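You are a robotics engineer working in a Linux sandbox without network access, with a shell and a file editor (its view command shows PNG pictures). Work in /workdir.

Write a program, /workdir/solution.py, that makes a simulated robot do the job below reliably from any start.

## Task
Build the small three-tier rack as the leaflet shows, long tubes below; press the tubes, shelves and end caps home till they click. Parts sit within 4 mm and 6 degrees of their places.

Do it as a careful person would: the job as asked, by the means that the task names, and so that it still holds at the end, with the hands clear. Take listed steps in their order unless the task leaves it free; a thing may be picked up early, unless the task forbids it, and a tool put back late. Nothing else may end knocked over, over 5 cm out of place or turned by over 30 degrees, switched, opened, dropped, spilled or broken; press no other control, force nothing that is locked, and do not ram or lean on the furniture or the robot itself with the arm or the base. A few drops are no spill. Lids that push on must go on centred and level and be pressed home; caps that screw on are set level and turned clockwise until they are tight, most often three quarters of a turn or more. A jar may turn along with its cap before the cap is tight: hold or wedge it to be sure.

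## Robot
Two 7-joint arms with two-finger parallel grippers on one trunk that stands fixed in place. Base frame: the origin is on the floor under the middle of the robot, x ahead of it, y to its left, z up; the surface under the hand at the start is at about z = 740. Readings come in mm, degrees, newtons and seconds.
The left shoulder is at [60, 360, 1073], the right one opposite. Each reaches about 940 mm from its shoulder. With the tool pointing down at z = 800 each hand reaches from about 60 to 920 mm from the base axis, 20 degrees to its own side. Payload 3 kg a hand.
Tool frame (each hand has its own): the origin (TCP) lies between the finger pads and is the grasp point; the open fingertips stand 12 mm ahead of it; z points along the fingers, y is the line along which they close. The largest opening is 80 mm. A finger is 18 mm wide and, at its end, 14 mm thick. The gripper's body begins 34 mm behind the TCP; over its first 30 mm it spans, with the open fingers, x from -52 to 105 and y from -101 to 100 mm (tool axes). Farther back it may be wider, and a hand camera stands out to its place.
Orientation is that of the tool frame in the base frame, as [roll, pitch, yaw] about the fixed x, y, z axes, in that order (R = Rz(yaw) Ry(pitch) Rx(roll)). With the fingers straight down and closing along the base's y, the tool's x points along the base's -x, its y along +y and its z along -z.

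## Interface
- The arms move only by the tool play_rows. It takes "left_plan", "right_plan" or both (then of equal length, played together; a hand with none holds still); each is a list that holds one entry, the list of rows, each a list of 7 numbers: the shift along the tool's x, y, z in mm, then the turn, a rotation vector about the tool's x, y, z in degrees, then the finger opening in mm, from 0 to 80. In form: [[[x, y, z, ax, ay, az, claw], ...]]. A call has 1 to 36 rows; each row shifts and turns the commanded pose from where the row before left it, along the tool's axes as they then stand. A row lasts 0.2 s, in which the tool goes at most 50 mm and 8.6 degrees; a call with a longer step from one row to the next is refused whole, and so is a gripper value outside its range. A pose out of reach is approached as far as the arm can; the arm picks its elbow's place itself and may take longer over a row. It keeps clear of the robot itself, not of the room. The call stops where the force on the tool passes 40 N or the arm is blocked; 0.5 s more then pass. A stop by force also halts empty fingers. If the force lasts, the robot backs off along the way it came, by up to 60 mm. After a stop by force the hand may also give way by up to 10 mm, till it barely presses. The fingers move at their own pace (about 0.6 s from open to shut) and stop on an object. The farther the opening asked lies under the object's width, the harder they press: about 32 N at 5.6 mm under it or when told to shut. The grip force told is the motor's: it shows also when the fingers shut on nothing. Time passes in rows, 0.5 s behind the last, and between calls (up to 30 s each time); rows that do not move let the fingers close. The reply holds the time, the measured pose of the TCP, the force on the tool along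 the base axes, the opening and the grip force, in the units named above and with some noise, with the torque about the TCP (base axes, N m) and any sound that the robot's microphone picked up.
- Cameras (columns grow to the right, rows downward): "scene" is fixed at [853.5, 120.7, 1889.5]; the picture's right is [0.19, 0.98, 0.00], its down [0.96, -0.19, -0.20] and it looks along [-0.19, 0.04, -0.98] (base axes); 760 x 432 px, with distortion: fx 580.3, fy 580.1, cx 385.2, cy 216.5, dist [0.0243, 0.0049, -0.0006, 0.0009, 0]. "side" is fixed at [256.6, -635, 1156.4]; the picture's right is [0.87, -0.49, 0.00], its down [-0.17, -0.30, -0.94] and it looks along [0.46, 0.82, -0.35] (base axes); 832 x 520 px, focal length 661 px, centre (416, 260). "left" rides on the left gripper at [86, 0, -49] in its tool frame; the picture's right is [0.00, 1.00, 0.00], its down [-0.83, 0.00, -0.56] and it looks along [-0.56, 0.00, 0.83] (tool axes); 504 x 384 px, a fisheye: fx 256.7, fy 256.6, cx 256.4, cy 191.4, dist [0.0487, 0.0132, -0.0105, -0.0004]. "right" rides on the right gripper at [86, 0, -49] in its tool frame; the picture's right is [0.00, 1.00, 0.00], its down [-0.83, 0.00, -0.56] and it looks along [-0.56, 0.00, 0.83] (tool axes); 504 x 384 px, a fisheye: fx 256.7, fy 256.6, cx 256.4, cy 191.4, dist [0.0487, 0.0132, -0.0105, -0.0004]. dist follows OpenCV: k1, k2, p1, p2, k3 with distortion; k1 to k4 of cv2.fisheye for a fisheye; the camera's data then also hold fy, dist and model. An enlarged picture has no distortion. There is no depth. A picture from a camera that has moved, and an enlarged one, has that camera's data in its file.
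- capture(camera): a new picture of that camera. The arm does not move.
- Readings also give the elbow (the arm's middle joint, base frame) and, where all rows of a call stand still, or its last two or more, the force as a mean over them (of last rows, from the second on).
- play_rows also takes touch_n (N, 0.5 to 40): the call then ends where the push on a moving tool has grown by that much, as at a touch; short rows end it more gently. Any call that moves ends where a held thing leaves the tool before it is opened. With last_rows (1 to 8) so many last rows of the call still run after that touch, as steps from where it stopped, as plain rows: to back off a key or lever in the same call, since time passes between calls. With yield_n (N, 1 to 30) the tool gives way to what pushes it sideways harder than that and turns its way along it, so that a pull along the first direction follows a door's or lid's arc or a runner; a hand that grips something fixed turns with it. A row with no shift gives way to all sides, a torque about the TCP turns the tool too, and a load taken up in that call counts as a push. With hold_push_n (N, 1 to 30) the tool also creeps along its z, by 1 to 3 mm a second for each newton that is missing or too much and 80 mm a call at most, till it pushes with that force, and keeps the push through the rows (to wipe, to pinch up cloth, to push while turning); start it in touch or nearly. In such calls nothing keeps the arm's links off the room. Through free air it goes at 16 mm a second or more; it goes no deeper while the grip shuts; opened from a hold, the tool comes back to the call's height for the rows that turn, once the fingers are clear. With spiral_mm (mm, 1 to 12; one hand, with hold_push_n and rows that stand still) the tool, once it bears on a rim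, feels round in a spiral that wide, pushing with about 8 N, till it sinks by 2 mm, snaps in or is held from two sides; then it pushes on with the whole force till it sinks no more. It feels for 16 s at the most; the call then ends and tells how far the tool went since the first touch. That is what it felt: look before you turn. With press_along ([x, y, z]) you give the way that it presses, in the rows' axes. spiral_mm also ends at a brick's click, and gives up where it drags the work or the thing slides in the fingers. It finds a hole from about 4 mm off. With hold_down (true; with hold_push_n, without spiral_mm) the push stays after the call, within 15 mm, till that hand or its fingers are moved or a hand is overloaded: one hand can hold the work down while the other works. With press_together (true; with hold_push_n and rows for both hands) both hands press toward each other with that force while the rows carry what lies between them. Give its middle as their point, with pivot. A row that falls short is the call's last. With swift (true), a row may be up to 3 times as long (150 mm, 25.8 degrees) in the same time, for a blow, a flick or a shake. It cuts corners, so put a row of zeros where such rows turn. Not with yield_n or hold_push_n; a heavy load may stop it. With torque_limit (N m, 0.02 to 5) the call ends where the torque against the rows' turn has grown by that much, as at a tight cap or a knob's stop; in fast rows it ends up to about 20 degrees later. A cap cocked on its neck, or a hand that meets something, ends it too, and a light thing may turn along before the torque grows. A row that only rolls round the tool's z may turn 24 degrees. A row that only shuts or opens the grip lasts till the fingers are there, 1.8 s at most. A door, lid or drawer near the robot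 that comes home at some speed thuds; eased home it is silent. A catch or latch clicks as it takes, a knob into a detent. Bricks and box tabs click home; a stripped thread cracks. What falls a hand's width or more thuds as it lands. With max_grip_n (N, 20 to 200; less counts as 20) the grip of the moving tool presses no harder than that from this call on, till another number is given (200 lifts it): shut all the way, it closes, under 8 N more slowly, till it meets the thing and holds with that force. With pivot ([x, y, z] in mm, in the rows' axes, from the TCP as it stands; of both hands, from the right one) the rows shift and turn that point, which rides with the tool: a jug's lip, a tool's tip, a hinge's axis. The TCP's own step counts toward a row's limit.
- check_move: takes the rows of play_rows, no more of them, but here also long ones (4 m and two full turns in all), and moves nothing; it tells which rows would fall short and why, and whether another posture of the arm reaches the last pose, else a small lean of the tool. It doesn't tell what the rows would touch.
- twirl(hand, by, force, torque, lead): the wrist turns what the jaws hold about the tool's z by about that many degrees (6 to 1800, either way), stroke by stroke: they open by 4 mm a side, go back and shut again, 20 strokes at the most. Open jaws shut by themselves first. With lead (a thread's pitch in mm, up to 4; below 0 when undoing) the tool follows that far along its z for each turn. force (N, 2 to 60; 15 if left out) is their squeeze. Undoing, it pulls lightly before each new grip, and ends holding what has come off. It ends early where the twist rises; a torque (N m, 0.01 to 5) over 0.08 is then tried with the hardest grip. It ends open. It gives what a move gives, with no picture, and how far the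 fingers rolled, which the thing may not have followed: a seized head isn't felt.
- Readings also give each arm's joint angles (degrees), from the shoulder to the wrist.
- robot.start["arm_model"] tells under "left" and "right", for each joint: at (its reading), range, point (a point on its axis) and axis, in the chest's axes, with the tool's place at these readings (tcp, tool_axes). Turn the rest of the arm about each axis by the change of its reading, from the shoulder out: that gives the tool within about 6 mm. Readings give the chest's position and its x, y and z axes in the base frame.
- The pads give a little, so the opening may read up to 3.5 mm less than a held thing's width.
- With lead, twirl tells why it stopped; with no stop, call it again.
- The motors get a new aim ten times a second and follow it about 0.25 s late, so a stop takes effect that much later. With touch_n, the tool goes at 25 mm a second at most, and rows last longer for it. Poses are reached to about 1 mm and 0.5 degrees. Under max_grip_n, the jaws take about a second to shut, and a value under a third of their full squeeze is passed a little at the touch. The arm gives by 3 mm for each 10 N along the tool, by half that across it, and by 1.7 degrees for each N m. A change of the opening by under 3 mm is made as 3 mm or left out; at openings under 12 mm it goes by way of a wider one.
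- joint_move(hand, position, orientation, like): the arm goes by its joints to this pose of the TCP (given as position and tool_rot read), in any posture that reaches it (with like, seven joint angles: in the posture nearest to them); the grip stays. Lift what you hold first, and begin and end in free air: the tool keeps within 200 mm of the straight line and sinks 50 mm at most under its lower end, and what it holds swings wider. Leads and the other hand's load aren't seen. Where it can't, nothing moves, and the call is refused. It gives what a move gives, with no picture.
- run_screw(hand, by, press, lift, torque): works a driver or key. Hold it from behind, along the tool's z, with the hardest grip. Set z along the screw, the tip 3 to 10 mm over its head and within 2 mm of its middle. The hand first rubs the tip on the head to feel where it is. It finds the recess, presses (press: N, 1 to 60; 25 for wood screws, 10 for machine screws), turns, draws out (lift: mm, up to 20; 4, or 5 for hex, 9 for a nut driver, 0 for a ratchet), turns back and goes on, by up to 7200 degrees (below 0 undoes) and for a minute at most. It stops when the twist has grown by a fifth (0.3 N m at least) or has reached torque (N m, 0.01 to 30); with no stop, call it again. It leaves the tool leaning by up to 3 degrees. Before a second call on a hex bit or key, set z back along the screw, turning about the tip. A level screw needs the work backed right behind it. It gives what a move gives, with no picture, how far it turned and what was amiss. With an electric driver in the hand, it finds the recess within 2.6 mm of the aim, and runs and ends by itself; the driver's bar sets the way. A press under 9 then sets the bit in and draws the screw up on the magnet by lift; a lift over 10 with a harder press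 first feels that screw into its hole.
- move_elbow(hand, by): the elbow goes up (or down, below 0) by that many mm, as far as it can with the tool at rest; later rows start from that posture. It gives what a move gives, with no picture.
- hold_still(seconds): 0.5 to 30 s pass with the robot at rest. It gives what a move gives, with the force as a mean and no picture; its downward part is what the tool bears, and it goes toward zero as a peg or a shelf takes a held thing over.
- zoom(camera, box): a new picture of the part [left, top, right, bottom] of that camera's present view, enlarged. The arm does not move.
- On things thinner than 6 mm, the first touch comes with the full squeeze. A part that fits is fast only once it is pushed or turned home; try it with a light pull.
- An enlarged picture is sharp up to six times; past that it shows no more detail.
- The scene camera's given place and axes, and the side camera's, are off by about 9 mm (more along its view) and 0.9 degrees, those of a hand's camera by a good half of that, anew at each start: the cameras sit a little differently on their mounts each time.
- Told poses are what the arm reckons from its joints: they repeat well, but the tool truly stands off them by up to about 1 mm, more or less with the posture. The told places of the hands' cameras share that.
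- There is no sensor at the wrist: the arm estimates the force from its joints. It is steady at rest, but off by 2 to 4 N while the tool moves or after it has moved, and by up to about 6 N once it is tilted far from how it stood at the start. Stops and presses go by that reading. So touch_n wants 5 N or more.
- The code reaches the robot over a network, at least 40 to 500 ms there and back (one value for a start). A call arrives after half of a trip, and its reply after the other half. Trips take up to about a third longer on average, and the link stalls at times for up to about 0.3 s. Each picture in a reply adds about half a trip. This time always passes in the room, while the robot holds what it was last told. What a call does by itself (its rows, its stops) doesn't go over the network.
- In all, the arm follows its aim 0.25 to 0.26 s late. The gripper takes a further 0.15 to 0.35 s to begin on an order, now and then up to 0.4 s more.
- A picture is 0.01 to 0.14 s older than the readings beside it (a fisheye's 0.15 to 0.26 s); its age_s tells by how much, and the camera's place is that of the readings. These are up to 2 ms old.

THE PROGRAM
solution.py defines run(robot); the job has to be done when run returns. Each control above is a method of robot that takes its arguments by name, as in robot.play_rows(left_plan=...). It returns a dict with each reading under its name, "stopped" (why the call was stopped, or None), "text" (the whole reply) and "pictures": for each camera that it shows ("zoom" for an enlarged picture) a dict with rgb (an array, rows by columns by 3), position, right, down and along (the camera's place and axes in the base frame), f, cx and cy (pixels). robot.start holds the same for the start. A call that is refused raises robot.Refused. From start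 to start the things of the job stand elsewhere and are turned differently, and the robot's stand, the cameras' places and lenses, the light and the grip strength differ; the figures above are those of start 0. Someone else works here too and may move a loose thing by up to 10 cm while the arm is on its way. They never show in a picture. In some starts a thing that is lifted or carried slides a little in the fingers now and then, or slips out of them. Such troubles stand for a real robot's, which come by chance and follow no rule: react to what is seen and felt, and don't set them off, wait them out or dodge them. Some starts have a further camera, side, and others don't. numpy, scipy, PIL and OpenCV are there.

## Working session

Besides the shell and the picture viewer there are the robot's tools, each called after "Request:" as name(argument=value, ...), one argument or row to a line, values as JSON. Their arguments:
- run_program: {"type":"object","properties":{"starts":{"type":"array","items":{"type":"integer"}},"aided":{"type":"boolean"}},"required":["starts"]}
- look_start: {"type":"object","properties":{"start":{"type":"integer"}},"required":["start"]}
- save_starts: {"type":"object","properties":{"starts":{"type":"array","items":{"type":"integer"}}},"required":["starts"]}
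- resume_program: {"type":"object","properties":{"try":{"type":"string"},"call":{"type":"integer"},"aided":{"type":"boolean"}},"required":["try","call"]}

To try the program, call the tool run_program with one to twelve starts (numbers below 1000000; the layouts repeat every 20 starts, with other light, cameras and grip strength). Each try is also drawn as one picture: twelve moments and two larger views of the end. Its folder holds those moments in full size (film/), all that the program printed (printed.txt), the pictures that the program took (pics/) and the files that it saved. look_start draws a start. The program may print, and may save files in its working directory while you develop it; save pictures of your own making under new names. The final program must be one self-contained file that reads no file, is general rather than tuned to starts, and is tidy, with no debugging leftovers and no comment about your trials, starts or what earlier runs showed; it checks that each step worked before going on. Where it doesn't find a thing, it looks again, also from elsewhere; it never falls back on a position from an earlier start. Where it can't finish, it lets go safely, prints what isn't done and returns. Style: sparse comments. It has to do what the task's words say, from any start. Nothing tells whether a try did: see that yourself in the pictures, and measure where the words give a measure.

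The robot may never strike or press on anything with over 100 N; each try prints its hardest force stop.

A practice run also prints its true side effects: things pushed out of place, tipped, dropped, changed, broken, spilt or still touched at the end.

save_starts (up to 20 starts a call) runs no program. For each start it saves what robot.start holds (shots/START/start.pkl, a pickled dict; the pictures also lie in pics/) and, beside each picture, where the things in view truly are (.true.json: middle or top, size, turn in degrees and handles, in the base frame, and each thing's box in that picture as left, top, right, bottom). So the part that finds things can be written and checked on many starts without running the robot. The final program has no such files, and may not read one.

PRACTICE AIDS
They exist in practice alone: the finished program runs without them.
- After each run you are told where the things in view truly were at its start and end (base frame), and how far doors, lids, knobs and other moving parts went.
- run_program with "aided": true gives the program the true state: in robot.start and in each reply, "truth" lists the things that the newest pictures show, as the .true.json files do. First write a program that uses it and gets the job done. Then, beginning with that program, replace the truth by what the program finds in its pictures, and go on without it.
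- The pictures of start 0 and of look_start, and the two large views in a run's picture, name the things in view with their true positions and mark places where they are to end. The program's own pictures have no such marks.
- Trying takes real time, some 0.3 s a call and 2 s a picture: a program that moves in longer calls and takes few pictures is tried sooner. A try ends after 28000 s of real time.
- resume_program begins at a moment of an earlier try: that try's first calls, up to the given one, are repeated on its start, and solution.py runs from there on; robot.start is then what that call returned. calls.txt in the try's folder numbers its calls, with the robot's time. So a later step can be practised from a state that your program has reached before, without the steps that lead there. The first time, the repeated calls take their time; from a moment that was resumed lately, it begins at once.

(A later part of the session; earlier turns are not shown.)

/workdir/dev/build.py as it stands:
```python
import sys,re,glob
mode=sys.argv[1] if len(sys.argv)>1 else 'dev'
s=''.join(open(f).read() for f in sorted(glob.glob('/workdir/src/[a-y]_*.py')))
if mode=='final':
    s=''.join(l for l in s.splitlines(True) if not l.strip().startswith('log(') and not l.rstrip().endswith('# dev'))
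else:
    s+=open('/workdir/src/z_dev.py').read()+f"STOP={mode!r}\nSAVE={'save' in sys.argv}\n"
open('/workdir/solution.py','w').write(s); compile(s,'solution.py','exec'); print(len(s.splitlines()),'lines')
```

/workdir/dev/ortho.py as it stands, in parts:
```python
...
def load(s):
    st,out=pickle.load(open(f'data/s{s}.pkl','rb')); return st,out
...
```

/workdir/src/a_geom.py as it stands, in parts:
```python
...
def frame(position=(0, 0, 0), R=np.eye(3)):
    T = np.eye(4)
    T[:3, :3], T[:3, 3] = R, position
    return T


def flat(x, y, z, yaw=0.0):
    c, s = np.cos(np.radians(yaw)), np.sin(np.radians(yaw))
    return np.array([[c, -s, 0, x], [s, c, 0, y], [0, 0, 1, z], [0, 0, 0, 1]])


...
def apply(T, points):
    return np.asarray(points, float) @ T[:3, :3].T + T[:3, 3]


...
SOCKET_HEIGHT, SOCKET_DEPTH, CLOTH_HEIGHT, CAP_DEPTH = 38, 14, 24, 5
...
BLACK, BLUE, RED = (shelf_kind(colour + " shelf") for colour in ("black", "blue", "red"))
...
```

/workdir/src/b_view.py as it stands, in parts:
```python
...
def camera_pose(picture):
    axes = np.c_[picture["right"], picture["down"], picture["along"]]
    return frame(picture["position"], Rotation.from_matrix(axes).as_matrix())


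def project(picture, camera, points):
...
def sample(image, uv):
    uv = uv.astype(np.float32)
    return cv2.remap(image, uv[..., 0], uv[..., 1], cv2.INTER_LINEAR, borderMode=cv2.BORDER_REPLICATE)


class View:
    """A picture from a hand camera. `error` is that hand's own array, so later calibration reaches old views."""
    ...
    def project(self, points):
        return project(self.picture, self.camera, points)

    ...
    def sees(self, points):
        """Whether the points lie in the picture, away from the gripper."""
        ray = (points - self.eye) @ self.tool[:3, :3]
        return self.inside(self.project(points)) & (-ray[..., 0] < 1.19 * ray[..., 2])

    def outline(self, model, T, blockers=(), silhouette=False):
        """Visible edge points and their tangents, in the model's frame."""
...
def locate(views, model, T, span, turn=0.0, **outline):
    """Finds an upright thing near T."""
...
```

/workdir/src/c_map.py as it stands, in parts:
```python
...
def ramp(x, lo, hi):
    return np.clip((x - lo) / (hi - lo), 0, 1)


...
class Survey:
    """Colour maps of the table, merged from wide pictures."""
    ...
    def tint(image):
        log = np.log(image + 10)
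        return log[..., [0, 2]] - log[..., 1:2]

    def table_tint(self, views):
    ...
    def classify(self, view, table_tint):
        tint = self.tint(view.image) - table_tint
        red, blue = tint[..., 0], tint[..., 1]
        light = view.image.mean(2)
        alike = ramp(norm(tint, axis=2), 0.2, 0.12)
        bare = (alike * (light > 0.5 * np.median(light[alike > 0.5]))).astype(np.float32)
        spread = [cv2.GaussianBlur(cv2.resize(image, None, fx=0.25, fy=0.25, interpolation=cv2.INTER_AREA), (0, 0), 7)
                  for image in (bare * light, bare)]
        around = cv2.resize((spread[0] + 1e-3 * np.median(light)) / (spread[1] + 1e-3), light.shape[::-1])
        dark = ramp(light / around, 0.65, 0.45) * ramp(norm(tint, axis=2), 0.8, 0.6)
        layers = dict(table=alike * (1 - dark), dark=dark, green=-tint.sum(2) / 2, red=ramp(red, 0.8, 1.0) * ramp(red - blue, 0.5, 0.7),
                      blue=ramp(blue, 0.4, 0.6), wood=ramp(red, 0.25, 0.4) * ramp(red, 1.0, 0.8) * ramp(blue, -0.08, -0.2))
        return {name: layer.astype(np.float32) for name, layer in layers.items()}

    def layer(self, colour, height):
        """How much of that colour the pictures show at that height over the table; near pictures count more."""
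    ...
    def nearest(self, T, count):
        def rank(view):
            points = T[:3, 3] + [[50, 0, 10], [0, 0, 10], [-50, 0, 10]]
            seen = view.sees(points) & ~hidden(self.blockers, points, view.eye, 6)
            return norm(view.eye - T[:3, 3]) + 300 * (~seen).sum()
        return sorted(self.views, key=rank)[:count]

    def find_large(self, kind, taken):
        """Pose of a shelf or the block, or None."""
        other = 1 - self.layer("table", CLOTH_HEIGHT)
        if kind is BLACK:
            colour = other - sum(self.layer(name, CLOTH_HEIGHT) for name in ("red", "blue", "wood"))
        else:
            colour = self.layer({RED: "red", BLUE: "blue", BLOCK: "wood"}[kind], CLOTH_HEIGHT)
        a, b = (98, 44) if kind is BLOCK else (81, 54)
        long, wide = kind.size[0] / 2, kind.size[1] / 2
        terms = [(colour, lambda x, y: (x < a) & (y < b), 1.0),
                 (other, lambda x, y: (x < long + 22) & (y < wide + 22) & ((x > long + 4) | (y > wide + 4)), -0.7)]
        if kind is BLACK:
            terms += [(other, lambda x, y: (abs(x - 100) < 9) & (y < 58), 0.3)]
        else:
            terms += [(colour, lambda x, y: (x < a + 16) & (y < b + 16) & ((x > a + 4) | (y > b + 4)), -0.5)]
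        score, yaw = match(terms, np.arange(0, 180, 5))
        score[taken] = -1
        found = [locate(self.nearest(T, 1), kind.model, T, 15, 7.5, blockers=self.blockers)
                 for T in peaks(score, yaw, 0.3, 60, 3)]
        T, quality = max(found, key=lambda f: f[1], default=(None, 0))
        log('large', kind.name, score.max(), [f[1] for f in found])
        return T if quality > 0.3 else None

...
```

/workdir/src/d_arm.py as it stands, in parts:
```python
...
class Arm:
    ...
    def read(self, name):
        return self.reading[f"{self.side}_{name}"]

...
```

```bash
cd /workdir; cat > dev/lib.py <<'E'
import sys,pickle,json,glob,time,os
exec(''.join(open(f).read() for f in sorted(glob.glob('/workdir/src/[a-y]_*.py'))))
np.set_printoptions(precision=2,suppress=True,linewidth=180)
VERB=[True]
def log(*a):
    if VERB[0]: print('   ',*[x if isinstance(x,(str,bool)) else np.round(x,2) for x in a])
def show(*a): pass
trace=show_world=keep_views=checkpoint=show
def from_pics(d):
    E={k:np.zeros(6) for k in('left','right')}; V=[]; RC=Rotation.from_matrix(np.c_[[0,1,0],[-.8269,0,-.5624],[-.5624,0,.8269]]).as_matrix()
    for f in sorted(glob.glob(d+'/pics/*.json')):
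        side=f.split('_')[-1][:-5]
        if side in E and '/000_' not in f:
            p=json.load(open(f)); p['rgb']=cv2.imread(f[:-5]+'.png')[:,:,::-1].copy()
            V.append(View(p,camera_pose(p)@inv(frame((86,0,-49.4),RC)),80,E[side]))
    return V
def overlay(view,*items,z=1):
    im=cv2.resize(np.ascontiguousarray(view.picture['rgb'][:,:,::-1]),None,fx=z,fy=z,interpolation=cv2.INTER_CUBIC)
    for model,T in items:
        P,_=view.outline(model,T)
        for u in (view.project(apply(T,P))+.5)*z-.5: cv2.circle(im,(int(u[0]*16),int(u[1]*16)),10,(0,255,255),-1,cv2.LINE_AA,4)
    return im
E
cat > dev/c4.py <<'E'
exec(open('dev/lib.py').read())
ims=[]
for s,B in((40,flat(721,151,740,-2)),(41,flat(806,125,740,-89))):
    V=from_pics(f'runs/021_start{s}'); S=Survey(V); v=S.nearest(B,1)[0]; T,q=locate([v],BLACK.model,B,15,7.5); print(T[:3,3],q)
    ims.append(overlay(v,(BLACK.model,T)))
    other=1-S.layer('table',24); ims.append(cv2.resize(np.uint8(np.dstack([other,S.layer('dark',24),S.layer('red',24)+S.layer('wood',24)]).clip(0,1)*255)[::-1,::-1],(609,384)))
cv2.imwrite('v/a.png',np.vstack([np.hstack(ims[:2]),np.hstack(ims[2:])]))
E
python3 dev/c4.py
```

```text
[721.37 156.98 739.99] 0.6916858553886414
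[804.62 127.25 740.03] 0.5426968336105347
```

View /workdir/v/a.png

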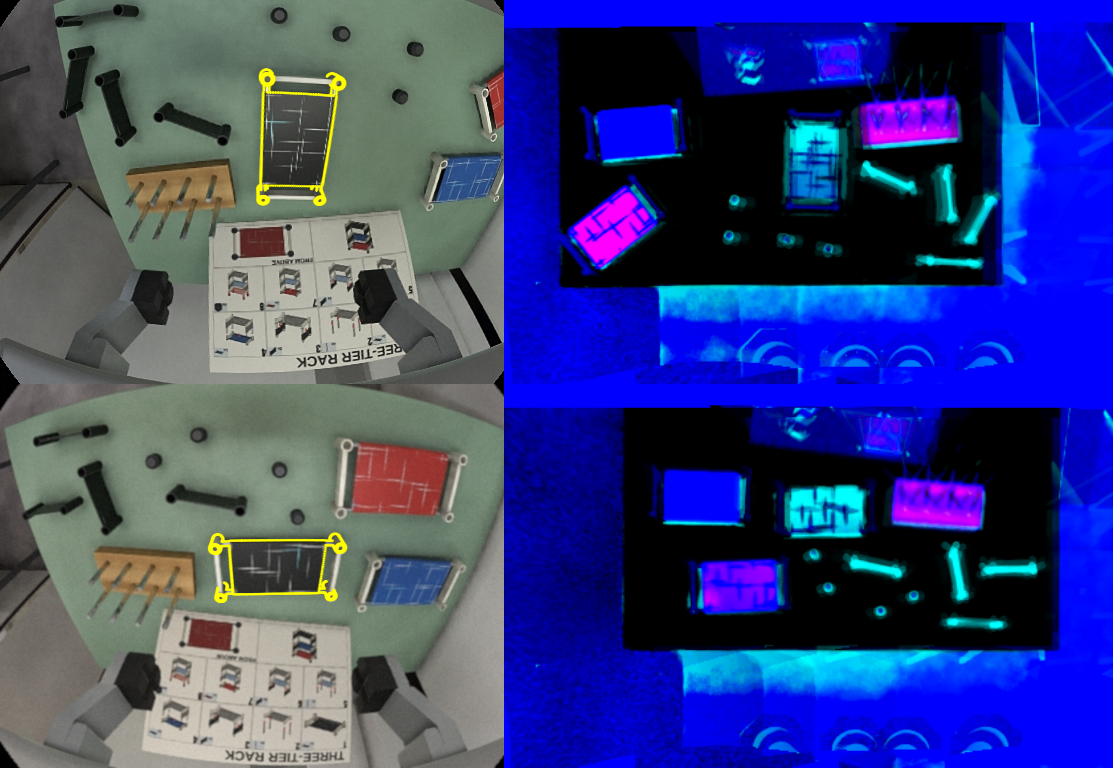

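```bash
cd /workdir; cat > dev/c5.py <<'E'
exec(open('dev/lib.py').read())
def pose(r,s): return frame(r[s+'_position'],Rotation.from_euler('xyz',r[s+'_tool_rot'],degrees=True).as_matrix())
def truth(s):
    T={}
    for f in glob.glob(f'shots/{s%20}/pics/*.true.json'):
        for t in json.load(open(f))['things']: T[(t['name'],tuple(t['centre']))]=t
    return list(T.values())
R={}
for s in range(20,40):
    st,out=pickle.load(open(f'data/s{s}.pkl','rb')); tr=truth(s)
    for side in('left','right'):
        V=[View(o['pic'],pose(o['read'],side),80,np.zeros(6)) for o in out if o['side']==side]
        tt=Survey.table_tint(Survey,V) if False else Survey.table_tint(Survey.__new__(Survey),V)
        for name in('red','blue','black','tube'):
            L=[t for t in tr if name in t['name']]; B=flat(*np.mean([t['centre'][:2] for t in L],0),764,L[0]['yaw'])
            P=apply(B,np.dstack([*np.mgrid[-70:70:5,-35:35:5],np.zeros((28,14))]))
            for v in V:
                if v.sees(P).all() and norm(v.eye-B[:3,3])<520:
                    t=Survey.tint(sample(v.image,v.project(P)))-tt; R.setdefault(name,[]).append(np.median(t.reshape(-1,2),0))
for k,a in R.items():
    a=np.array(a); print(k,len(a),'red',np.percentile(a[:,0],[0,10,50,90,100]),'blue',np.percentile(a[:,1],[0,10,50,90,100]),'ratio',np.percentile(a[:,1]/a[:,0],[0,50,100]),'green',np.percentile(-a.sum(1)/2,[0,50,100]))
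E
python3 dev/c5.py
```

```text
red 43 red [0.82 1.01 1.08 1.11 1.12] blue [0.02 0.04 0.05 0.08 0.09] ratio [0.02 0.05 0.11] green [-0.58 -0.56 -0.45]
black 46 red [0.09 0.1  0.12 0.13 0.14] blue [0.08 0.09 0.11 0.12 0.14] ratio [0.69 0.89 1.2 ] green [-0.13 -0.11 -0.09]
blue 11 red [-0.34 -0.32 -0.26 -0.21 -0.19] blue [0.55 0.57 0.6  0.62 0.62] ratio [-2.94 -2.31 -1.79] green [-0.19 -0.17 -0.13]
tube 23 red [0.32 0.33 0.35 0.36 0.37] blue [-0.26 -0.25 -0.24 -0.2  -0.2 ] ratio [-0.77 -0.68 -0.58] green [-0.08 -0.06 -0.04]
```

```bash
cd /workdir; python3 - <<'E'
s=open('src/c_map.py').read()
a=s.index("        alike = ramp(norm"); b=s.index("        bare = (alike")
s=s[:a]+"        alike = ramp(norm(tint, axis=2), 0.125, 0.08)\n"+s[b:]
a=s.index("        dark = ramp(light"); b=s.index("        return {name: layer")
s=s[:a]+'''        dark = ramp(light / around, 0.65, 0.45) * ramp(norm(tint, axis=2), 0.5, 0.35)
        table = alike * (1 - dark)
        layers = dict(table=table, other=1 - table, dark=dark, green=-(red + blue) / 2, red=ramp(red, 0.5, 0.65),
                      blue=ramp(blue, 0.3, 0.42), wood=ramp(red, 0.12, 0.2) * ramp(blue, -0.06, -0.13))
'''+s[b:]
s=s.replace('other = 1 - self.layer("table", CLOTH_HEIGHT)','other = self.layer("other", CLOTH_HEIGHT)')
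open('src/c_map.py','w').write(s)
E
python3 dev/off.py | cut -c1-150; python3 dev/build.py survey save
```

```text
20  red  7 blue 6 tube 12 blac 2 panels [3, 3, 3, 0] caps 4 10.6s
21  red  3 MISSING blue shelf tube 15 MISSING black shelf panels [10, 11, 3, 9] caps 4 9.7s
22  red  6 blue 5 tube 6 blac 3 panels [7, 7, 7, 6] caps 4 10.3s
23  red  6 MISSING blue shelf tube 68 blac 2 panels [11, 12, 14, 11] caps 4 10.1s
24  red  6 blue 3 tube 5 blac 5 panels [6, 4, 6, 5] caps 4 10.2s
25  red  6 blue 6 tube 8 blac 4 panels [3, 3, 3, 1] caps 4 10.9s
26  red  4 blue 6 tube 2 blac 3 panels [3, 4, 4, 4] caps 4 11.1s
27  red  4 blue 6 tube 4 blac 1 panels [5, 4, 7, 2] caps 4 10.2s
28  red  3 blue 4 tube 13 blac 2 panels [8, 13, 12, 9] caps 4 9.1s
29  red  7 MISSING blue shelf tube 30 blac 3 panels [7, 7, 8, 8] caps 4 8.0s
30  red  6 blue 7 tube 3 blac 4 panels [3, 2, 4, 5] caps 4 8.2s
31  red  8 blue 10 tube 4 blac 10 panels [2, 3, 2, 16] caps 4 8.5s
32  red  9 blue 8 tube 7 blac 8 panels [7, 8, 6, 6] caps 4 8.0s
33  red  2 blue 1 tube 6 blac 4 panels [4, 2, 3, 4] caps 4 8.7s
34  red  4 blue 7 tube 2 blac 5 panels [4, 5, 5, 4] caps 4 8.2s
35  red  6 blue 5 tube 8 blac 5 panels [8, 8, 7, 7] caps 4 9.2s
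36  red  2 blue 2 tube 4 blac 4 panels [4, 4, 3] caps 4 8.3s
37  red  3 blue 3 tube 8 blac 2 panels [6, 5, 3, 7] caps 4 9.0s
38  red  5 blue 4 tube 4 blac 5 panels [6, 5, 4] caps 4 10.5s
39  red  5 blue 7 tube 6 blac 2 panels [6, 5, 5, 4] caps 4 8.5s
1482 lines
```

Request:
run_program(
  starts=[40,41,43,49],
  aided=true,
)

```text
start 40: the program ran to its end; ended at 92 s after 37 calls; force stops 0; side effects: none; picture: runs/022_start40/film.png
truly, at the start (base frame, mm): black rack shelf middle [721.0, 151.0, 759.0], turned -2.0 degrees; stiff side panel middle [493.0, -151.0, 766.0], turned -4.0 degrees; stiff side panel middle [591.0, -214.0, 766.0], turned -118.0 degrees; stiff side panel middle [682.0, -13.0, 766.0], turned -25.0 degrees; stiff side panel middle [645.0, -143.0, 766.0], turned 96.0 degrees; long rack tube middle [832.0, 13.0, 807.0], turned -85.0 degrees; long rack tube middle [836.0, -34.0, 807.0], turned -85.0 degrees; long rack tube middle [840.0, -82.0, 807.0], turned -85.0 degrees; long rack tube middle [844.0, -130.0, 807.0], turned -85.0 degrees; blue rack shelf middle [792.0, 553.0, 759.0], turned -85.0 degrees; short rack tube middle [784.0, 10.0, 790.0], turned -85.0 degrees; short rack tube middle [788.0, -38.0, 790.0], turned -85.0 degrees; short rack tube middle [792.0, -86.0, 790.0], turned -85.0 degrees; short rack tube middle [796.0, -134.0, 790.0], turned -85.0 degrees; red rack shelf middle [577.0, 608.0, 759.0], turned 128.0 degrees; end cap middle [553.0, 343.0, 750.0], turned 179.0 degrees
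truly, at the end (base frame, mm): black rack shelf middle [721.0, 151.0, 759.0], turned -2.0 degrees; stiff side panel middle [493.0, -151.0, 766.0], turned -4.0 degrees; stiff side panel middle [591.0, -214.0, 766.0], turned -118.0 degrees; stiff side panel middle [682.0, -13.0, 766.0], turned -25.0 degrees; stiff side panel middle [645.0, -143.0, 766.0], turned 96.0 degrees; long rack tube middle [832.0, 13.0, 807.0], turned -85.0 degrees; long rack tube middle [836.0, -34.0, 807.0], turned -85.0 degrees; long rack tube middle [840.0, -82.0, 807.0], turned -85.0 degrees; long rack tube middle [844.0, -130.0, 807.0], turned -85.0 degrees; blue rack shelf middle [792.0, 553.0, 759.0], turned -85.0 degrees; short rack tube middle [784.0, 10.0, 790.0], turned -85.0 degrees; short rack tube middle [788.0, -38.0, 790.0], turned -85.0 degrees; short rack tube middle [792.0, -86.0, 790.0], turned -85.0 degrees; short rack tube middle [796.0, -134.0, 790.0], turned -85.0 degrees; red rack shelf middle [577.0, 608.0, 759.0], turned 128.0 degrees; end cap middle [553.0, 343.0, 750.0], turned 179.0 degrees
Stopped: checkpoint. Not fitted: long tube, long tube, long tube, long tube, side panel, side panel, blue shelf, short tube, short tube, short tube, short tube, side panel, side panel, red shelf, end cap, end cap, end cap, end cap

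start 41: the program ran to its end; ended at 125 s after 59 calls; force stops 0; side effects: none; picture: runs/022_start41/film.png
truly, at the start (base frame, mm): black rack shelf middle [806.0, 125.0, 759.0], turned -89.0 degrees; stiff side panel middle [674.0, 12.0, 766.0], turned -12.0 degrees; stiff side panel middle [661.0, -174.0, 766.0], turned 100.0 degrees; stiff side panel middle [670.0, -294.0, 766.0], turned -179.0 degrees; stiff side panel middle [548.0, -213.0, 766.0], turned -3.0 degrees; long rack tube middle [850.0, -60.0, 807.0], turned -95.0 degrees; long rack tube middle [846.0, -107.0, 807.0], turned -95.0 degrees; long rack tube middle [842.0, -155.0, 807.0], turned -95.0 degrees; long rack tube middle [838.0, -203.0, 807.0], turned -95.0 degrees; blue rack shelf middle [835.0, 408.0, 759.0], turned -91.0 degrees; short rack tube middle [803.0, -55.0, 790.0], turned -95.0 degrees; short rack tube middle [799.0, -103.0, 790.0], turned -95.0 degrees; short rack tube middle [794.0, -151.0, 790.0], turned -95.0 degrees; short rack tube middle [790.0, -199.0, 790.0], turned -95.0 degrees; red rack shelf middle [632.0, 321.0, 759.0], turned 93.0 degrees; end cap middle [710.0, 155.0, 750.0], turned 119.0 degrees
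truly, at the end (base frame, mm): black rack shelf middle [806.0, 125.0, 759.0], turned -89.0 degrees; stiff side panel middle [674.0, 12.0, 766.0], turned -12.0 degrees; stiff side panel middle [661.0, -174.0, 766.0], turned 100.0 degrees; stiff side panel middle [670.0, -294.0, 766.0], turned -179.0 degrees; stiff side panel middle [548.0, -213.0, 766.0], turned -3.0 degrees; long rack tube middle [850.0, -60.0, 807.0], turned -95.0 degrees; long rack tube middle [846.0, -107.0, 807.0], turned -95.0 degrees; long rack tube middle [842.0, -155.0, 807.0], turned -95.0 degrees; long rack tube middle [838.0, -203.0, 807.0], turned -95.0 degrees; blue rack shelf middle [835.0, 408.0, 759.0], turned -91.0 degrees; short rack tube middle [803.0, -55.0, 790.0], turned -95.0 degrees; short rack tube middle [799.0, -103.0, 790.0], turned -95.0 degrees; short rack tube middle [794.0, -151.0, 790.0], turned -95.0 degrees; short rack tube middle [790.0, -199.0, 790.0], turned -95.0 degrees; red rack shelf middle [632.0, 321.0, 759.0], turned 93.0 degrees; end cap middle [710.0, 155.0, 750.0], turned 119.0 degrees
Trouble: the left arm was stopped: stopped in row 15 (left hand): the arm was blocked; the commanded pose is now the measured one
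Trouble: the left arm was stopped: stopped in row 10 (left hand): the arm was blocked (forearm on something outside); the commanded pose is now the measured one
Trouble: the left arm was stopped: stopped in row 9 (left hand): the arm was blocked; the commanded pose is now the measured one
Trouble: the left arm was stopped: stopped in row 8 (left hand): the arm was blocked (forearm on something outside); the commanded pose is now the measured one
Stopped: too many troubles. Not fitted: long tube, long tube, long tube, long tube, side panel, side panel, blue shelf, short tube, short tube, short tube, short tube, side panel, side panel, red shelf, end cap, end cap, end cap, end cap
CRASH <run_path>.Trouble: the left arm was stopped: stopped in row 3 (left hand): the arm was blocked (forearm on something outside); the commanded pose is now the measured one

start 43: the program ran to its end; ended at 0 s after 1 calls; force stops 0; side effects: none; picture: runs/022_start43/film.png
truly, at the start (base frame, mm): black rack shelf middle [725.0, 192.0, 759.0], turned -93.0 degrees; stiff side panel middle [667.0, -3.0, 766.0], turned 79.0 degrees; stiff side panel middle [547.0, -166.0, 766.0], turned -95.0 degrees; stiff side panel middle [550.0, -246.0, 766.0], turned -112.0 degrees; stiff side panel middle [504.0, -54.0, 766.0], turned 128.0 degrees; long rack tube middle [835.0, -56.0, 807.0], turned -93.0 degrees; long rack tube middle [832.0, -104.0, 807.0], turned -93.0 degrees; long rack tube middle [830.0, -152.0, 807.0], turned -93.0 degrees; long rack tube middle [828.0, -200.0, 807.0], turned -93.0 degrees; blue rack shelf middle [854.0, 524.0, 759.0], turned -1.0 degrees; short rack tube middle [787.0, -54.0, 790.0], turned -93.0 degrees; short rack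 tube middle [784.0, -102.0, 790.0], turned -93.0 degrees; short rack tube middle [782.0, -149.0, 790.0], turned -93.0 degrees; short rack tube middle [780.0, -197.0, 790.0], turned -93.0 degrees; red rack shelf middle [594.0, 524.0, 759.0], turned -113.0 degrees; end cap middle [746.0, 401.0, 750.0], turned -19.0 degrees
truly, at the end (base frame, mm): black rack shelf middle [725.0, 192.0, 759.0], turned -93.0 degrees; stiff side panel middle [667.0, -3.0, 766.0], turned 79.0 degrees; stiff side panel middle [547.0, -166.0, 766.0], turned -95.0 degrees; stiff side panel middle [550.0, -246.0, 766.0], turned -112.0 degrees; stiff side panel middle [504.0, -54.0, 766.0], turned 128.0 degrees; long rack tube middle [835.0, -56.0, 807.0], turned -93.0 degrees; long rack tube middle [832.0, -104.0, 807.0], turned -93.0 degrees; long rack tube middle [830.0, -152.0, 807.0], turned -93.0 degrees; long rack tube middle [828.0, -200.0, 807.0], turned -93.0 degrees; blue rack shelf middle [854.0, 524.0, 759.0], turned -1.0 degrees; short rack tube middle [787.0, -54.0, 790.0], turned -93.0 degrees; short rack tube middle [784.0, -102.0, 790.0], turned -93.0 degrees; short rack tube middle [782.0, -149.0, 790.0], turned -93.0 degrees; short rack tube middle [780.0, -197.0, 790.0], turned -93.0 degrees; red rack shelf middle [594.0, 524.0, 759.0], turned -113.0 degrees; end cap middle [746.0, 401.0, 750.0], turned -19.0 degrees
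CRASH Refused: 80.1 is not a number from 0 to 80

start 49: the program ran to its end; ended at 91 s after 37 calls; force stops 0; side effects: none; picture: runs/022_start49/film.png
truly, at the start (base frame, mm): black rack shelf middle [718.0, 189.0, 759.0], turned 59.0 degrees; stiff side panel middle [667.0, -140.0, 766.0], turned 179.0 degrees; stiff side panel middle [527.0, -12.0, 766.0], turned -84.0 degrees; stiff side panel middle [530.0, -222.0, 766.0], turned -76.0 degrees; stiff side panel middle [556.0, -141.0, 766.0], turned -116.0 degrees; long rack tube middle [832.0, -36.0, 807.0], turned -113.0 degrees; long rack tube middle [814.0, -80.0, 807.0], turned -113.0 degrees; long rack tube middle [795.0, -124.0, 807.0], turned -113.0 degrees; long rack tube middle [777.0, -168.0, 807.0], turned -113.0 degrees; blue rack shelf middle [886.0, 532.0, 759.0], turned 179.0 degrees; short rack tube middle [788.0, -17.0, 790.0], turned -113.0 degrees; short rack tube middle [770.0, -61.0, 790.0], turned -113.0 degrees; short rack tube middle [751.0, -106.0, 790.0], turned -113.0 degrees; short rack tube middle [732.0, -150.0, 790.0], turned -113.0 degrees; red rack shelf middle [541.0, 520.0, 759.0], turned 85.0 degrees; end cap middle [707.0, 408.0, 750.0], turned -3.0 degrees
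truly, at the end (base frame, mm): black rack shelf middle [718.0, 189.0, 759.0], turned 59.0 degrees; stiff side panel middle [667.0, -140.0, 766.0], turned 179.0 degrees; stiff side panel middle [527.0, -12.0, 766.0], turned -84.0 degrees; stiff side panel middle [530.0, -222.0, 766.0], turned -76.0 degrees; stiff side panel middle [556.0, -141.0, 766.0], turned -116.0 degrees; long rack tube middle [832.0, -36.0, 807.0], turned -113.0 degrees; long rack tube middle [814.0, -80.0, 807.0], turned -113.0 degrees; long rack tube middle [795.0, -124.0, 807.0], turned -113.0 degrees; long rack tube middle [777.0, -168.0, 807.0], turned -113.0 degrees; blue rack shelf middle [886.0, 532.0, 759.0], turned 179.0 degrees; short rack tube middle [788.0, -17.0, 790.0], turned -113.0 degrees; short rack tube middle [770.0, -61.0, 790.0], turned -113.0 degrees; short rack tube middle [751.0, -106.0, 790.0], turned -113.0 degrees; short rack tube middle [732.0, -150.0, 790.0], turned -113.0 degrees; red rack shelf middle [541.0, 520.0, 759.0], turned 85.0 degrees; end cap middle [707.0, 408.0, 750.0], turned -3.0 degrees
Stopped: checkpoint. Not fitted: long tube, long tube, long tube, long tube, side panel, side panel, blue shelf, short tube, short tube, short tube, short tube, side panel, side panel, red shelf, end cap, end cap, end cap, end cap
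```

```bash
cd /workdir; cut -c1-220 runs/022_start40/log.txt; for s in 41 43 49; do echo == $s; grep -v -E "pic |\] (panel|cap) " runs/022_start$s/log.txt | cut -c1-200; done
```

```text
[25|21] large red shelf 0.89 [0.81 0.26]
[25|23] large blue shelf 0.93 [0.61 0.25]
[25|24] large tube block 0.51 [0.72]
[25|25] large black shelf 1.14 [0.72 0.12 0.2 ]
[25|26] tubes [0.49 0.48 0.51 0.48 0.3  0.44 0.44 0.42 0.43 0.39 0.46 0.53 0.41 0.61 0.58 0.6 ]
[25|30] panel [ 590.   -221.21] 61.0 0.79 0.67
[25|30] panel [ 493.71 -158.87] 176.02 0.74 0.76
[25|30] panel [682.98 -19.98] 155.3 0.68 0.44
[25|30] panel [ 644.79 -150.74] 95.08 0.71 0.79
[25|30] panel [ 495.13 -142.4 ] 176.96 0.6 0.57
[25|31] panel [681.65 -20.95] 155.06 0.59 0.46
[25|31] panel [738.5   79.39] 139.87 0.5 0.23
[25|31] panel [ 615.   -202.09] 24.93 0.52 0.49
[25|31] panel [ 639.65 -256.55] 59.27 0.52 0.15
[25|32] panel [ 495.04 -171.35] -178.09 0.44 0.31
[25|32] panel [ 521.99 -152.14] 28.29 0.5 0.56
[25|32] panel [ 601.64 -229.08] 55.68 0.59 0.26
[25|32] cap [635.63 334.9 ] 0.79 0.71
[25|33] cap [552.06 349.83] 0.64 0.75
[25|33] cap [546.12 221.44] 0.59 0.87
[25|33] cap [523.61 126.44] 0.52 0.58
[25|33] cap [715.55  34.37] 0.62 0.49
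[25|33] cap [502.02 -92.99] 0.44 0.28
[25|33] cap [ 711.58 -149.85] 0.45 0.32
[25|33] WORLD o001 [('red s', 576, 612), ('blue ', 792, 560), ('tube ', 816, -67), ('black', 722, 157), ('long ', 838, -41), ('long ', 846, -137), ('long ', 834, 7), ('long ', 842, -89), ('short', 794, -93), ('short', 78
[42|42]    pic o002_cal
[42|42] mount left [ 0.5   0.33 -2.2   0.35 -0.04 -0.01] [724.02 153.79 739.87] -1.12 0.86
[46|45]    pic o003_cal
[46|45] mount left [ 2.83 -2.36 -2.01  0.42 -0.02  0.03] [720.83 151.62 739.75] -1.15 0.85
[51|48]    pic o004_cal
[51|48] mount left [ 3.1  -2.55 -1.5   0.23 -0.06  0.44] [720.74 151.74 739.28] -1.59 0.84
[56|52]    pic o005_cal
[56|52] mount left [ 3.06 -2.17 -1.71  0.31 -0.04  0.56] [720.57 151.68 739.4 ] -1.7 0.87
[60|53]    .. left [ 448.2  428.9 1118.6] [ 1.8 -1.1  1.4  0.1 -0.2 -0.3] [ 0.3  2.3 -0.7] 80.0   
[64|55]    .. right [759.1 -89.9 976.2] [-1.99 -1.46 -2.27  0.   -0.4   0.36] [-0.9 -2.4  0.3] 80.0   
[64|56]    pic o006_cal
[64|56] mount right [-0.25 -0.62  5.43 -0.77  0.25  0.01] [812.97 -63.49 740.2 ] 94.5 0.88
[68|58]    pic o007_cal
[68|58] mount right [-2.5  -0.15  5.17 -0.72  0.27 -0.32] [814.61 -61.66 740.34] 94.8 0.85
[71|61]    pic o008_cal
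[71|61] mount right [-2.46 -0.29  4.39 -0.63  0.25 -0.55] [814.63 -61.68 741.11] 95.02 0.82
[75|64]    pic o009_cal
[75|64] mount right [-2.18 -0.9   4.35 -0.72  0.19 -0.59] [814.67 -61.8  741.08] 95.05 0.83
[75|66] large red shelf 0.89 [0.81 0.24]
[75|68] large blue shelf 0.94 [0.61 0.25]
[75|69] large tube block 0.61 [0.93]
[75|71] large black shelf 1.2 [0.73 0.2  0.12]
[75|71] tubes [0.8  0.71 0.72 0.63 0.56 0.47 0.46 0.47 0.74 0.65 0.68 0.63 0.83 0.84 0.71 0.75]
[75|74] panel [681.53 -14.28] 155.89 0.9 0.61
[75|74] panel [ 492.32 -152.78] 176.46 0.87 0.63
[75|74] panel [ 644.29 -145.82] 95.73 0.84 0.64
[75|74] panel [ 590.55 -216.41] 62.65 0.83 0.64
[75|74] panel [736.47  73.25] 141.09 0.57 0.32
[75|75] panel [ 614.41 -193.4 ] 25.42 0.59 0.45
[75|75] panel [ 520.75 -146.29] 29.18 0.58 0.47
[75|75] panel [ 544.03 -125.01] 63.21 0.56 0.4
[75|75] panel [ 624.38 -105.59] 142.51 0.55 0.42
[75|75] panel [ 487.01 -166.43] 174.77 0.45 0.27
[75|76] panel [689.18   0.17] 151.94 0.54 0.29
[75|76] panel [ 491.37 -145.1 ] 175.3 0.69 0.32
[75|76] cap [634.77 329.67] 0.85 0.99
[75|76] cap [522.43 120.1 ] 0.72 0.99
[75|76] cap [544.07 214.17] 0.72 0.99
[75|77] cap [551.28 343.59] 0.72 0.99
[75|77] WORLD o010 [('red s', 575, 608), ('blue ', 791, 553), ('tube ', 814, -62), ('black', 720, 152), ('long ', 844, -131), ('long ', 836, -36), ('long ', 840, -83), ('long ', 832, 12), ('short', 792, -88), ('short', 7
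== 41
[28|24] large red shelf 0.9 [0.63 0.27 0.28]
[28|26] large blue shelf 0.94 [0.47 0.31 0.21]
[28|27] large tube block 0.58 [0.9  0.32]
[28|30] large black shelf 1.19 [0.53 0.35 0.34]
[28|31] tubes [0.6  0.55 0.5  0.48 0.45 0.48 0.43 0.39 0.6  0.49 0.48 0.44 0.55 0.59 0.58 0.52]
[28|36] WORLD o001 [('red s', 630, 325), ('blue ', 837, 411), ('tube ', 820, -124), ('black', 804, 127), ('long ', 838, -198), ('long ', 842, -150), ('long ', 846, -102), ('long ', 851, -54), ('short'
[48|46] mount left [-0.12  0.18  1.42  0.49  0.1  -0.  ] [803.39 126.5  740.13] 90.45 0.81
[52|49] mount left [-1.69  0.86  1.47  0.57  0.08 -0.01] [805.07 126.34 740.23] 90.5 0.81
[57|53] mount left [-1.8   0.34  1.97  0.64  0.09 -0.54] [805.17 126.28 739.65] 91.03 0.65
[63|56] mount left [-1.94  0.31  2.04  0.62  0.13 -0.53] [805.21 126.31 739.57] 91.03 0.8
[69|58]    .. left [ 456.1  424.1 1116. ] [-6.1 -5.9  4.  -0.3 -0.1 -0.5] [ 0.4 -1.2  1.4] 80.0 stopped in row 15 (left hand): the arm was blocked; the commanded pose is now the measured {'the left fo
[69|58] TROUBLE the left arm was stopped: stopped in row 15 (left hand): the arm was blocked; the commanded pose is now the measured one
[71|59]    .. left [ 455.5  424.1 1156.1] [ 0.6   0.01 -0.1   0.   -0.    0.  ] [0.5 0.9 1.4] 80.0  {'hardest press of base, trunk or arm so far': '59 N', 'stops so far': 1} 
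[73|60]    .. left [ 480.5  370.  1099.3] [-0.63  0.    0.58 -0.18  0.2  -0.1 ] [2.3 0.1 0.5] 80.0  {'hardest press of base, trunk or arm so far': '59 N', 'stops so far': 1} 
[76|62]    .. left [ 660.5  370.2 1101. ] [-0.5  0.2 -1.   0.1  0.   0.2] [-0.2  1.1  0.4] 80.0  {'hardest press of base, trunk or arm so far': '59 N', 'stops so far': 1} 
[80|65]    .. left [ 640.1   90.1 1101. ] [-0.1  0.1 -1.  -0.  -0.   0.2] [-2.2 -1.5  0. ] 80.0  {'hardest press of base, trunk or arm so far': '59 N', 'stops so far': 1} 
[84|67]    .. left [ 470.5   89.4 1098.8] [-0.74 -0.6   1.07  0.2  -0.2  -0.49] [0.2 0.8 0.2] 80.0  {'hardest press of base, trunk or arm so far': '59 N', 'stops so far': 1} 
[88|69]    .. left [ 455.8  361.1 1117.6] [ -5.8  -68.9    2.4    0.29   2.5    0.29] [ 1.3  1.5 -0.1] 80.0 stopped in row 10 (left hand): the arm was blocked (forearm on something outside); the com {
[88|69] TROUBLE the left arm was stopped: stopped in row 10 (left hand): the arm was blocked (forearm on something outside); the commanded pose is now the measured one
[89|70]    .. left [ 455.4  361.  1157.7] [ 0.4  -0.1  -0.08  0.   -0.   -0.1 ] [2.  1.9 0.3] 80.0  {'hardest press of base, trunk or arm so far': '59 N', 'stops so far': 2} 
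[92|71]    .. left [ 480.1  370.3 1100.1] [-0.08  0.3  -0.12  0.06 -0.1   0.2 ] [-0.9  1.6  1.6] 80.0  {'hardest press of base, trunk or arm so far': '59 N', 'stops so far': 2} 
[95|73]    .. left [ 660.4  369.9 1099.1] [-0.4 -0.1  0.9  0.   0.4  0. ] [2.7 0.4 0.5] 80.0  {'hardest press of base, trunk or arm so far': '59 N', 'stops so far': 2} 
[99|75]    .. left [ 639.9   89.9 1100. ] [ 0.1 -0.1  0.  -0.  -0.1 -0.2] [0.9 2.5 0.1] 80.0  {'hardest press of base, trunk or arm so far': '59 N', 'stops so far': 2} 
[102|77]    .. left [ 470.    90.5 1099.6] [-0.08  0.5   0.39 -0.32 -0.3   0.1 ] [ 2.4 -0.5  0.8] 80.0  {'hardest press of base, trunk or arm so far': '59 N', 'stops so far': 2} 
[106|80]    .. left [ 456.   319.  1112.4] [  -6.   -111.      7.6     0.59    3.9     0.28] [2.1 0.8 1.4] 80.0 stopped in row 9 (left hand): the arm was blocked; the commanded pose is now the measure
[106|80] TROUBLE the left arm was stopped: stopped in row 9 (left hand): the arm was blocked; the commanded pose is now the measured one
[108|80]    .. left [ 455.2  318.7 1152.5] [ 0.8  -0.3  -0.04  0.01 -0.1  -0.1 ] [-0.5 -0.6  0.2] 80.0  {'hardest press of base, trunk or arm so far': '59 N', 'stops so far': 3} 
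[110|81]    .. left [ 480.1  370.1 1100.3] [-0.04  0.1  -0.31 -0.06  0.1   0.29] [-0.8  1.   1. ] 80.0  {'hardest press of base, trunk or arm so far': '59 N', 'stops so far': 3} 
[113|83]    .. left [ 660.5  370.9 1100.2] [-0.5  0.9 -0.2 -0.2 -0.1 -0.4] [0.4 0.4 1.5] 80.0  {'hardest press of base, trunk or arm so far': '59 N', 'stops so far': 3} 
[117|86]    .. left [ 639.    89.8 1100.9] [ 1.  -0.2 -0.9  0.2 -0.1  0. ] [0.3 1.7 1.4] 80.0  {'hardest press of base, trunk or arm so far': '59 N', 'stops so far': 3} 
[120|88]    .. left [ 470.6   90.2 1100.4] [-0.5   0.2  -0.52 -0.14 -0.1   0.2 ] [ 0.7  1.2 -0.9] 80.0  {'hardest press of base, trunk or arm so far': '59 N', 'stops so far': 3} 
[123|90]    .. left [ 458.3  287.  1112. ] [  -8.3  -143.      8.     -0.2     5.2     0.01] [-0.3  0.1  1.4] 80.0 stopped in row 8 (left hand): the arm was blocked (forearm on something outside); the
[123|90] TROUBLE the left arm was stopped: stopped in row 8 (left hand): the arm was blocked (forearm on something outside); the commanded pose is now the measured one
[124|90]    .. left [ 458.3  288.6 1113.6] [  -8.3  -141.4     6.4    -0.3     5.2     0.01] [-0.5  0.   1.8] 80.0 stopped in row 3 (left hand): the arm was blocked (forearm on something outside); the
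Traceback (most recent call last):
  File "solution.py", line 1478, in run
    try: _run(Spy(robot))
         ~~~~^^^^^^^^^^^^
  File "solution.py", line 1430, in run
    job.park(arm)
    ~~~~~~~~^^^^^
  File "solution.py", line 1002, in park
    arm.follow(self.world.route(arm, home) if self.world else [home])
    ~~~~~~~~~~^^^^^^^^^^^^^^^^^^^^^^^^^^^^^^^^^^^^^^^^^^^^^^^^^^^^^^^
  File "solution.py", line 713, in follow
    return self.play(poses[1:] + poses[-1:] * rest, **options)
           ~~~~~~~~~^^^^^^^^^^^^^^^^^^^^^^^^^^^^^^^^^^^^^^^^^^
  File "solution.py", line 704, in play
    raise Trouble(f"the {self.side} arm was stopped: {self.reading['stopped']}")
<run_path>.Trouble: the left arm was stopped: stopped in row 3 (left hand): the arm was blocked (forearm on something outside); the commanded pose is now the measured one
== 43
Traceback (most recent call last):
  File "solution.py", line 1478, in run
    try: _run(Spy(robot))
         ~~~~^^^^^^^^^^^^
  File "solution.py", line 1425, in run
    job.build()
    ~~~~~~~~~^^
  File "solution.py", line 1411, in build
    views = self.survey()
  File "solution.py", line 1058, in survey
    views += self.wide_views(shift)
             ~~~~~~~~~~~~~~~^^^^^^^
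  File "solution.py", line 1017, in wide_views
    self.travel(arm, down((x + shift, (y - shift) * arm.sign, LOOKOUT_HEIGHT), 0, tilt))
    ~~~~~~~~~~~^^^^^^^^^^^^^^^^^^^^^^^^^^^^^^^^^^^^^^^^^^^^^^^^^^^^^^^^^^^^^^^^^^^^^^^^^
  File "solution.py", line 1008, in travel
    self.park(other)
    ~~~~~~~~~^^^^^^^
  File "solution.py", line 1002, in park
    arm.follow(self.world.route(arm, home) if self.world else [home])
    ~~~~~~~~~~^^^^^^^^^^^^^^^^^^^^^^^^^^^^^^^^^^^^^^^^^^^^^^^^^^^^^^^
  File "solution.py", line 713, in follow
    return self.play(poses[1:] + poses[-1:] * rest, **options)
           ~~~~~~~~~^^^^^^^^^^^^^^^^^^^^^^^^^^^^^^^^^^^^^^^^^^
  File "solution.py", line 696, in play
    self.reading = self.robot.play_rows(**{self.side + "_plan": [rows]}, **options)
                   ~~~~~~~~~~~~~~~~~~~~^^^^^^^^^^^^^^^^^^^^^^^^^^^^^^^^^^^^^^^^^^^^
  File "solution.py", line 1469, in g
    r = f(**a)
Refused: 80.1 is not a number from 0 to 80
== 49
[24|21] large red shelf 0.95 [0.61 0.24 0.25]
[24|23] large blue shelf 0.9 [0.64 0.34 0.32]
[24|25] large tube block 0.65 [0.86]
[24|27] large black shelf 1.2 [0.57 0.3  0.11]
[24|28] tubes [0.65 0.71 0.67 0.65 0.39 0.49 0.54 0.56 0.67 0.69 0.67 0.67 0.6  0.66 0.74 0.75]
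[24|33] WORLD o001 [('red s', 546, 516), ('blue ', 890, 527), ('tube ', 780, -92), ('black', 723, 186), ('long ', 793, -123), ('long ', 812, -79), ('long ', 775, -168), ('long ', 830, -35), ('short', 
[42|41] mount left [-0.06  0.26 -4.82  0.25  0.16 -0.01] [722.28 184.43 739.84] 58.58 0.84
[46|43] mount left [ 4.96  3.27 -4.93  0.31  0.21 -0.03] [717.93 188.36 739.69] 58.63 0.82
[51|47] mount left [ 5.01  3.06 -4.87  0.28  0.2  -0.09] [717.93 188.35 739.7 ] 58.68 0.65
[56|50] mount left [ 5.24  2.52 -4.84  0.21  0.16 -0.09] [717.66 188.36 739.82] 58.67 0.84
[60|52]    .. left [ 449.   430.3 1117.4] [ 1.   0.3  2.6  0.1 -0.   0. ] [ 1.5 -0.7  2.1] 80.0   
[64|55] mount right [ 0.48 -0.3  -0.83 -0.6  -0.35 -0.  ] [782.87 -88.09 739.91] 67.31 0.73
[68|58] mount right [ 2.12 -2.94 -0.87 -0.48 -0.36  0.04] [782.55 -91.61 739.84] 67.29 0.76
[72|61] mount right [ 1.78 -2.82 -2.5  -0.48 -0.27  0.1 ] [782.55 -91.58 741.05] 67.22 0.79
[77|64] mount right [ 1.71 -2.66 -2.54 -0.46 -0.25  0.13] [782.54 -91.58 741.07] 67.19 0.8
[77|65] large red shelf 0.96 [0.63 0.28 0.29]
[77|67] large blue shelf 0.92 [0.62 0.34 0.34]
[77|68] large tube block 0.64 [0.87]
[77|69] large black shelf 1.21 [0.55 0.14 0.14]
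[77|70] tubes [0.71 0.64 0.64 0.68 0.54 0.49 0.5  0.58 0.66 0.56 0.61 0.61 0.76 0.79 0.72 0.75]
[77|74] WORLD o010 [('red s', 541, 519), ('blue ', 886, 530), ('tube ', 782, -93), ('black', 718, 188), ('long ', 776, -168), ('long ', 832, -35), ('long ', 813, -80), ('long ', 795, -124), ('short', 
```

```bash
cd /workdir; ls; wc -l src/*; ls runs | tail -12; cat dev/build.py
```

```text
data
dev
pics
runs
shots
solution.py
src
start0
v
  227 src/a_geom.py
  187 src/b_view.py
  201 src/c_map.py
  133 src/d_arm.py
  229 src/e_plan.py
  453 src/f_job.py
   50 src/z_dev.py
 1480 total
019_start35
019_start36
019_start37
019_start38
019_start39
020_start15
021_start40
021_start41
022_start40
022_start41
022_start43
022_start49
import sys,re,glob
mode=sys.argv[1] if len(sys.argv)>1 else 'dev'
s=''.join(open(f).read() for f in sorted(glob.glob('/workdir/src/[a-y]_*.py')))
if mode=='final':
    s=''.join(l for l in s.splitlines(True) if not l.strip().startswith('log(') and not l.rstrip().endswith('# dev'))
else:
    s+=open('/workdir/src/z_dev.py').read()+f"STOP={mode!r}\nSAVE={'save' in sys.argv}\n"
open('/workdir/solution.py','w').write(s); compile(s,'solution.py','exec'); print(len(s.splitlines()),'lines')
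```

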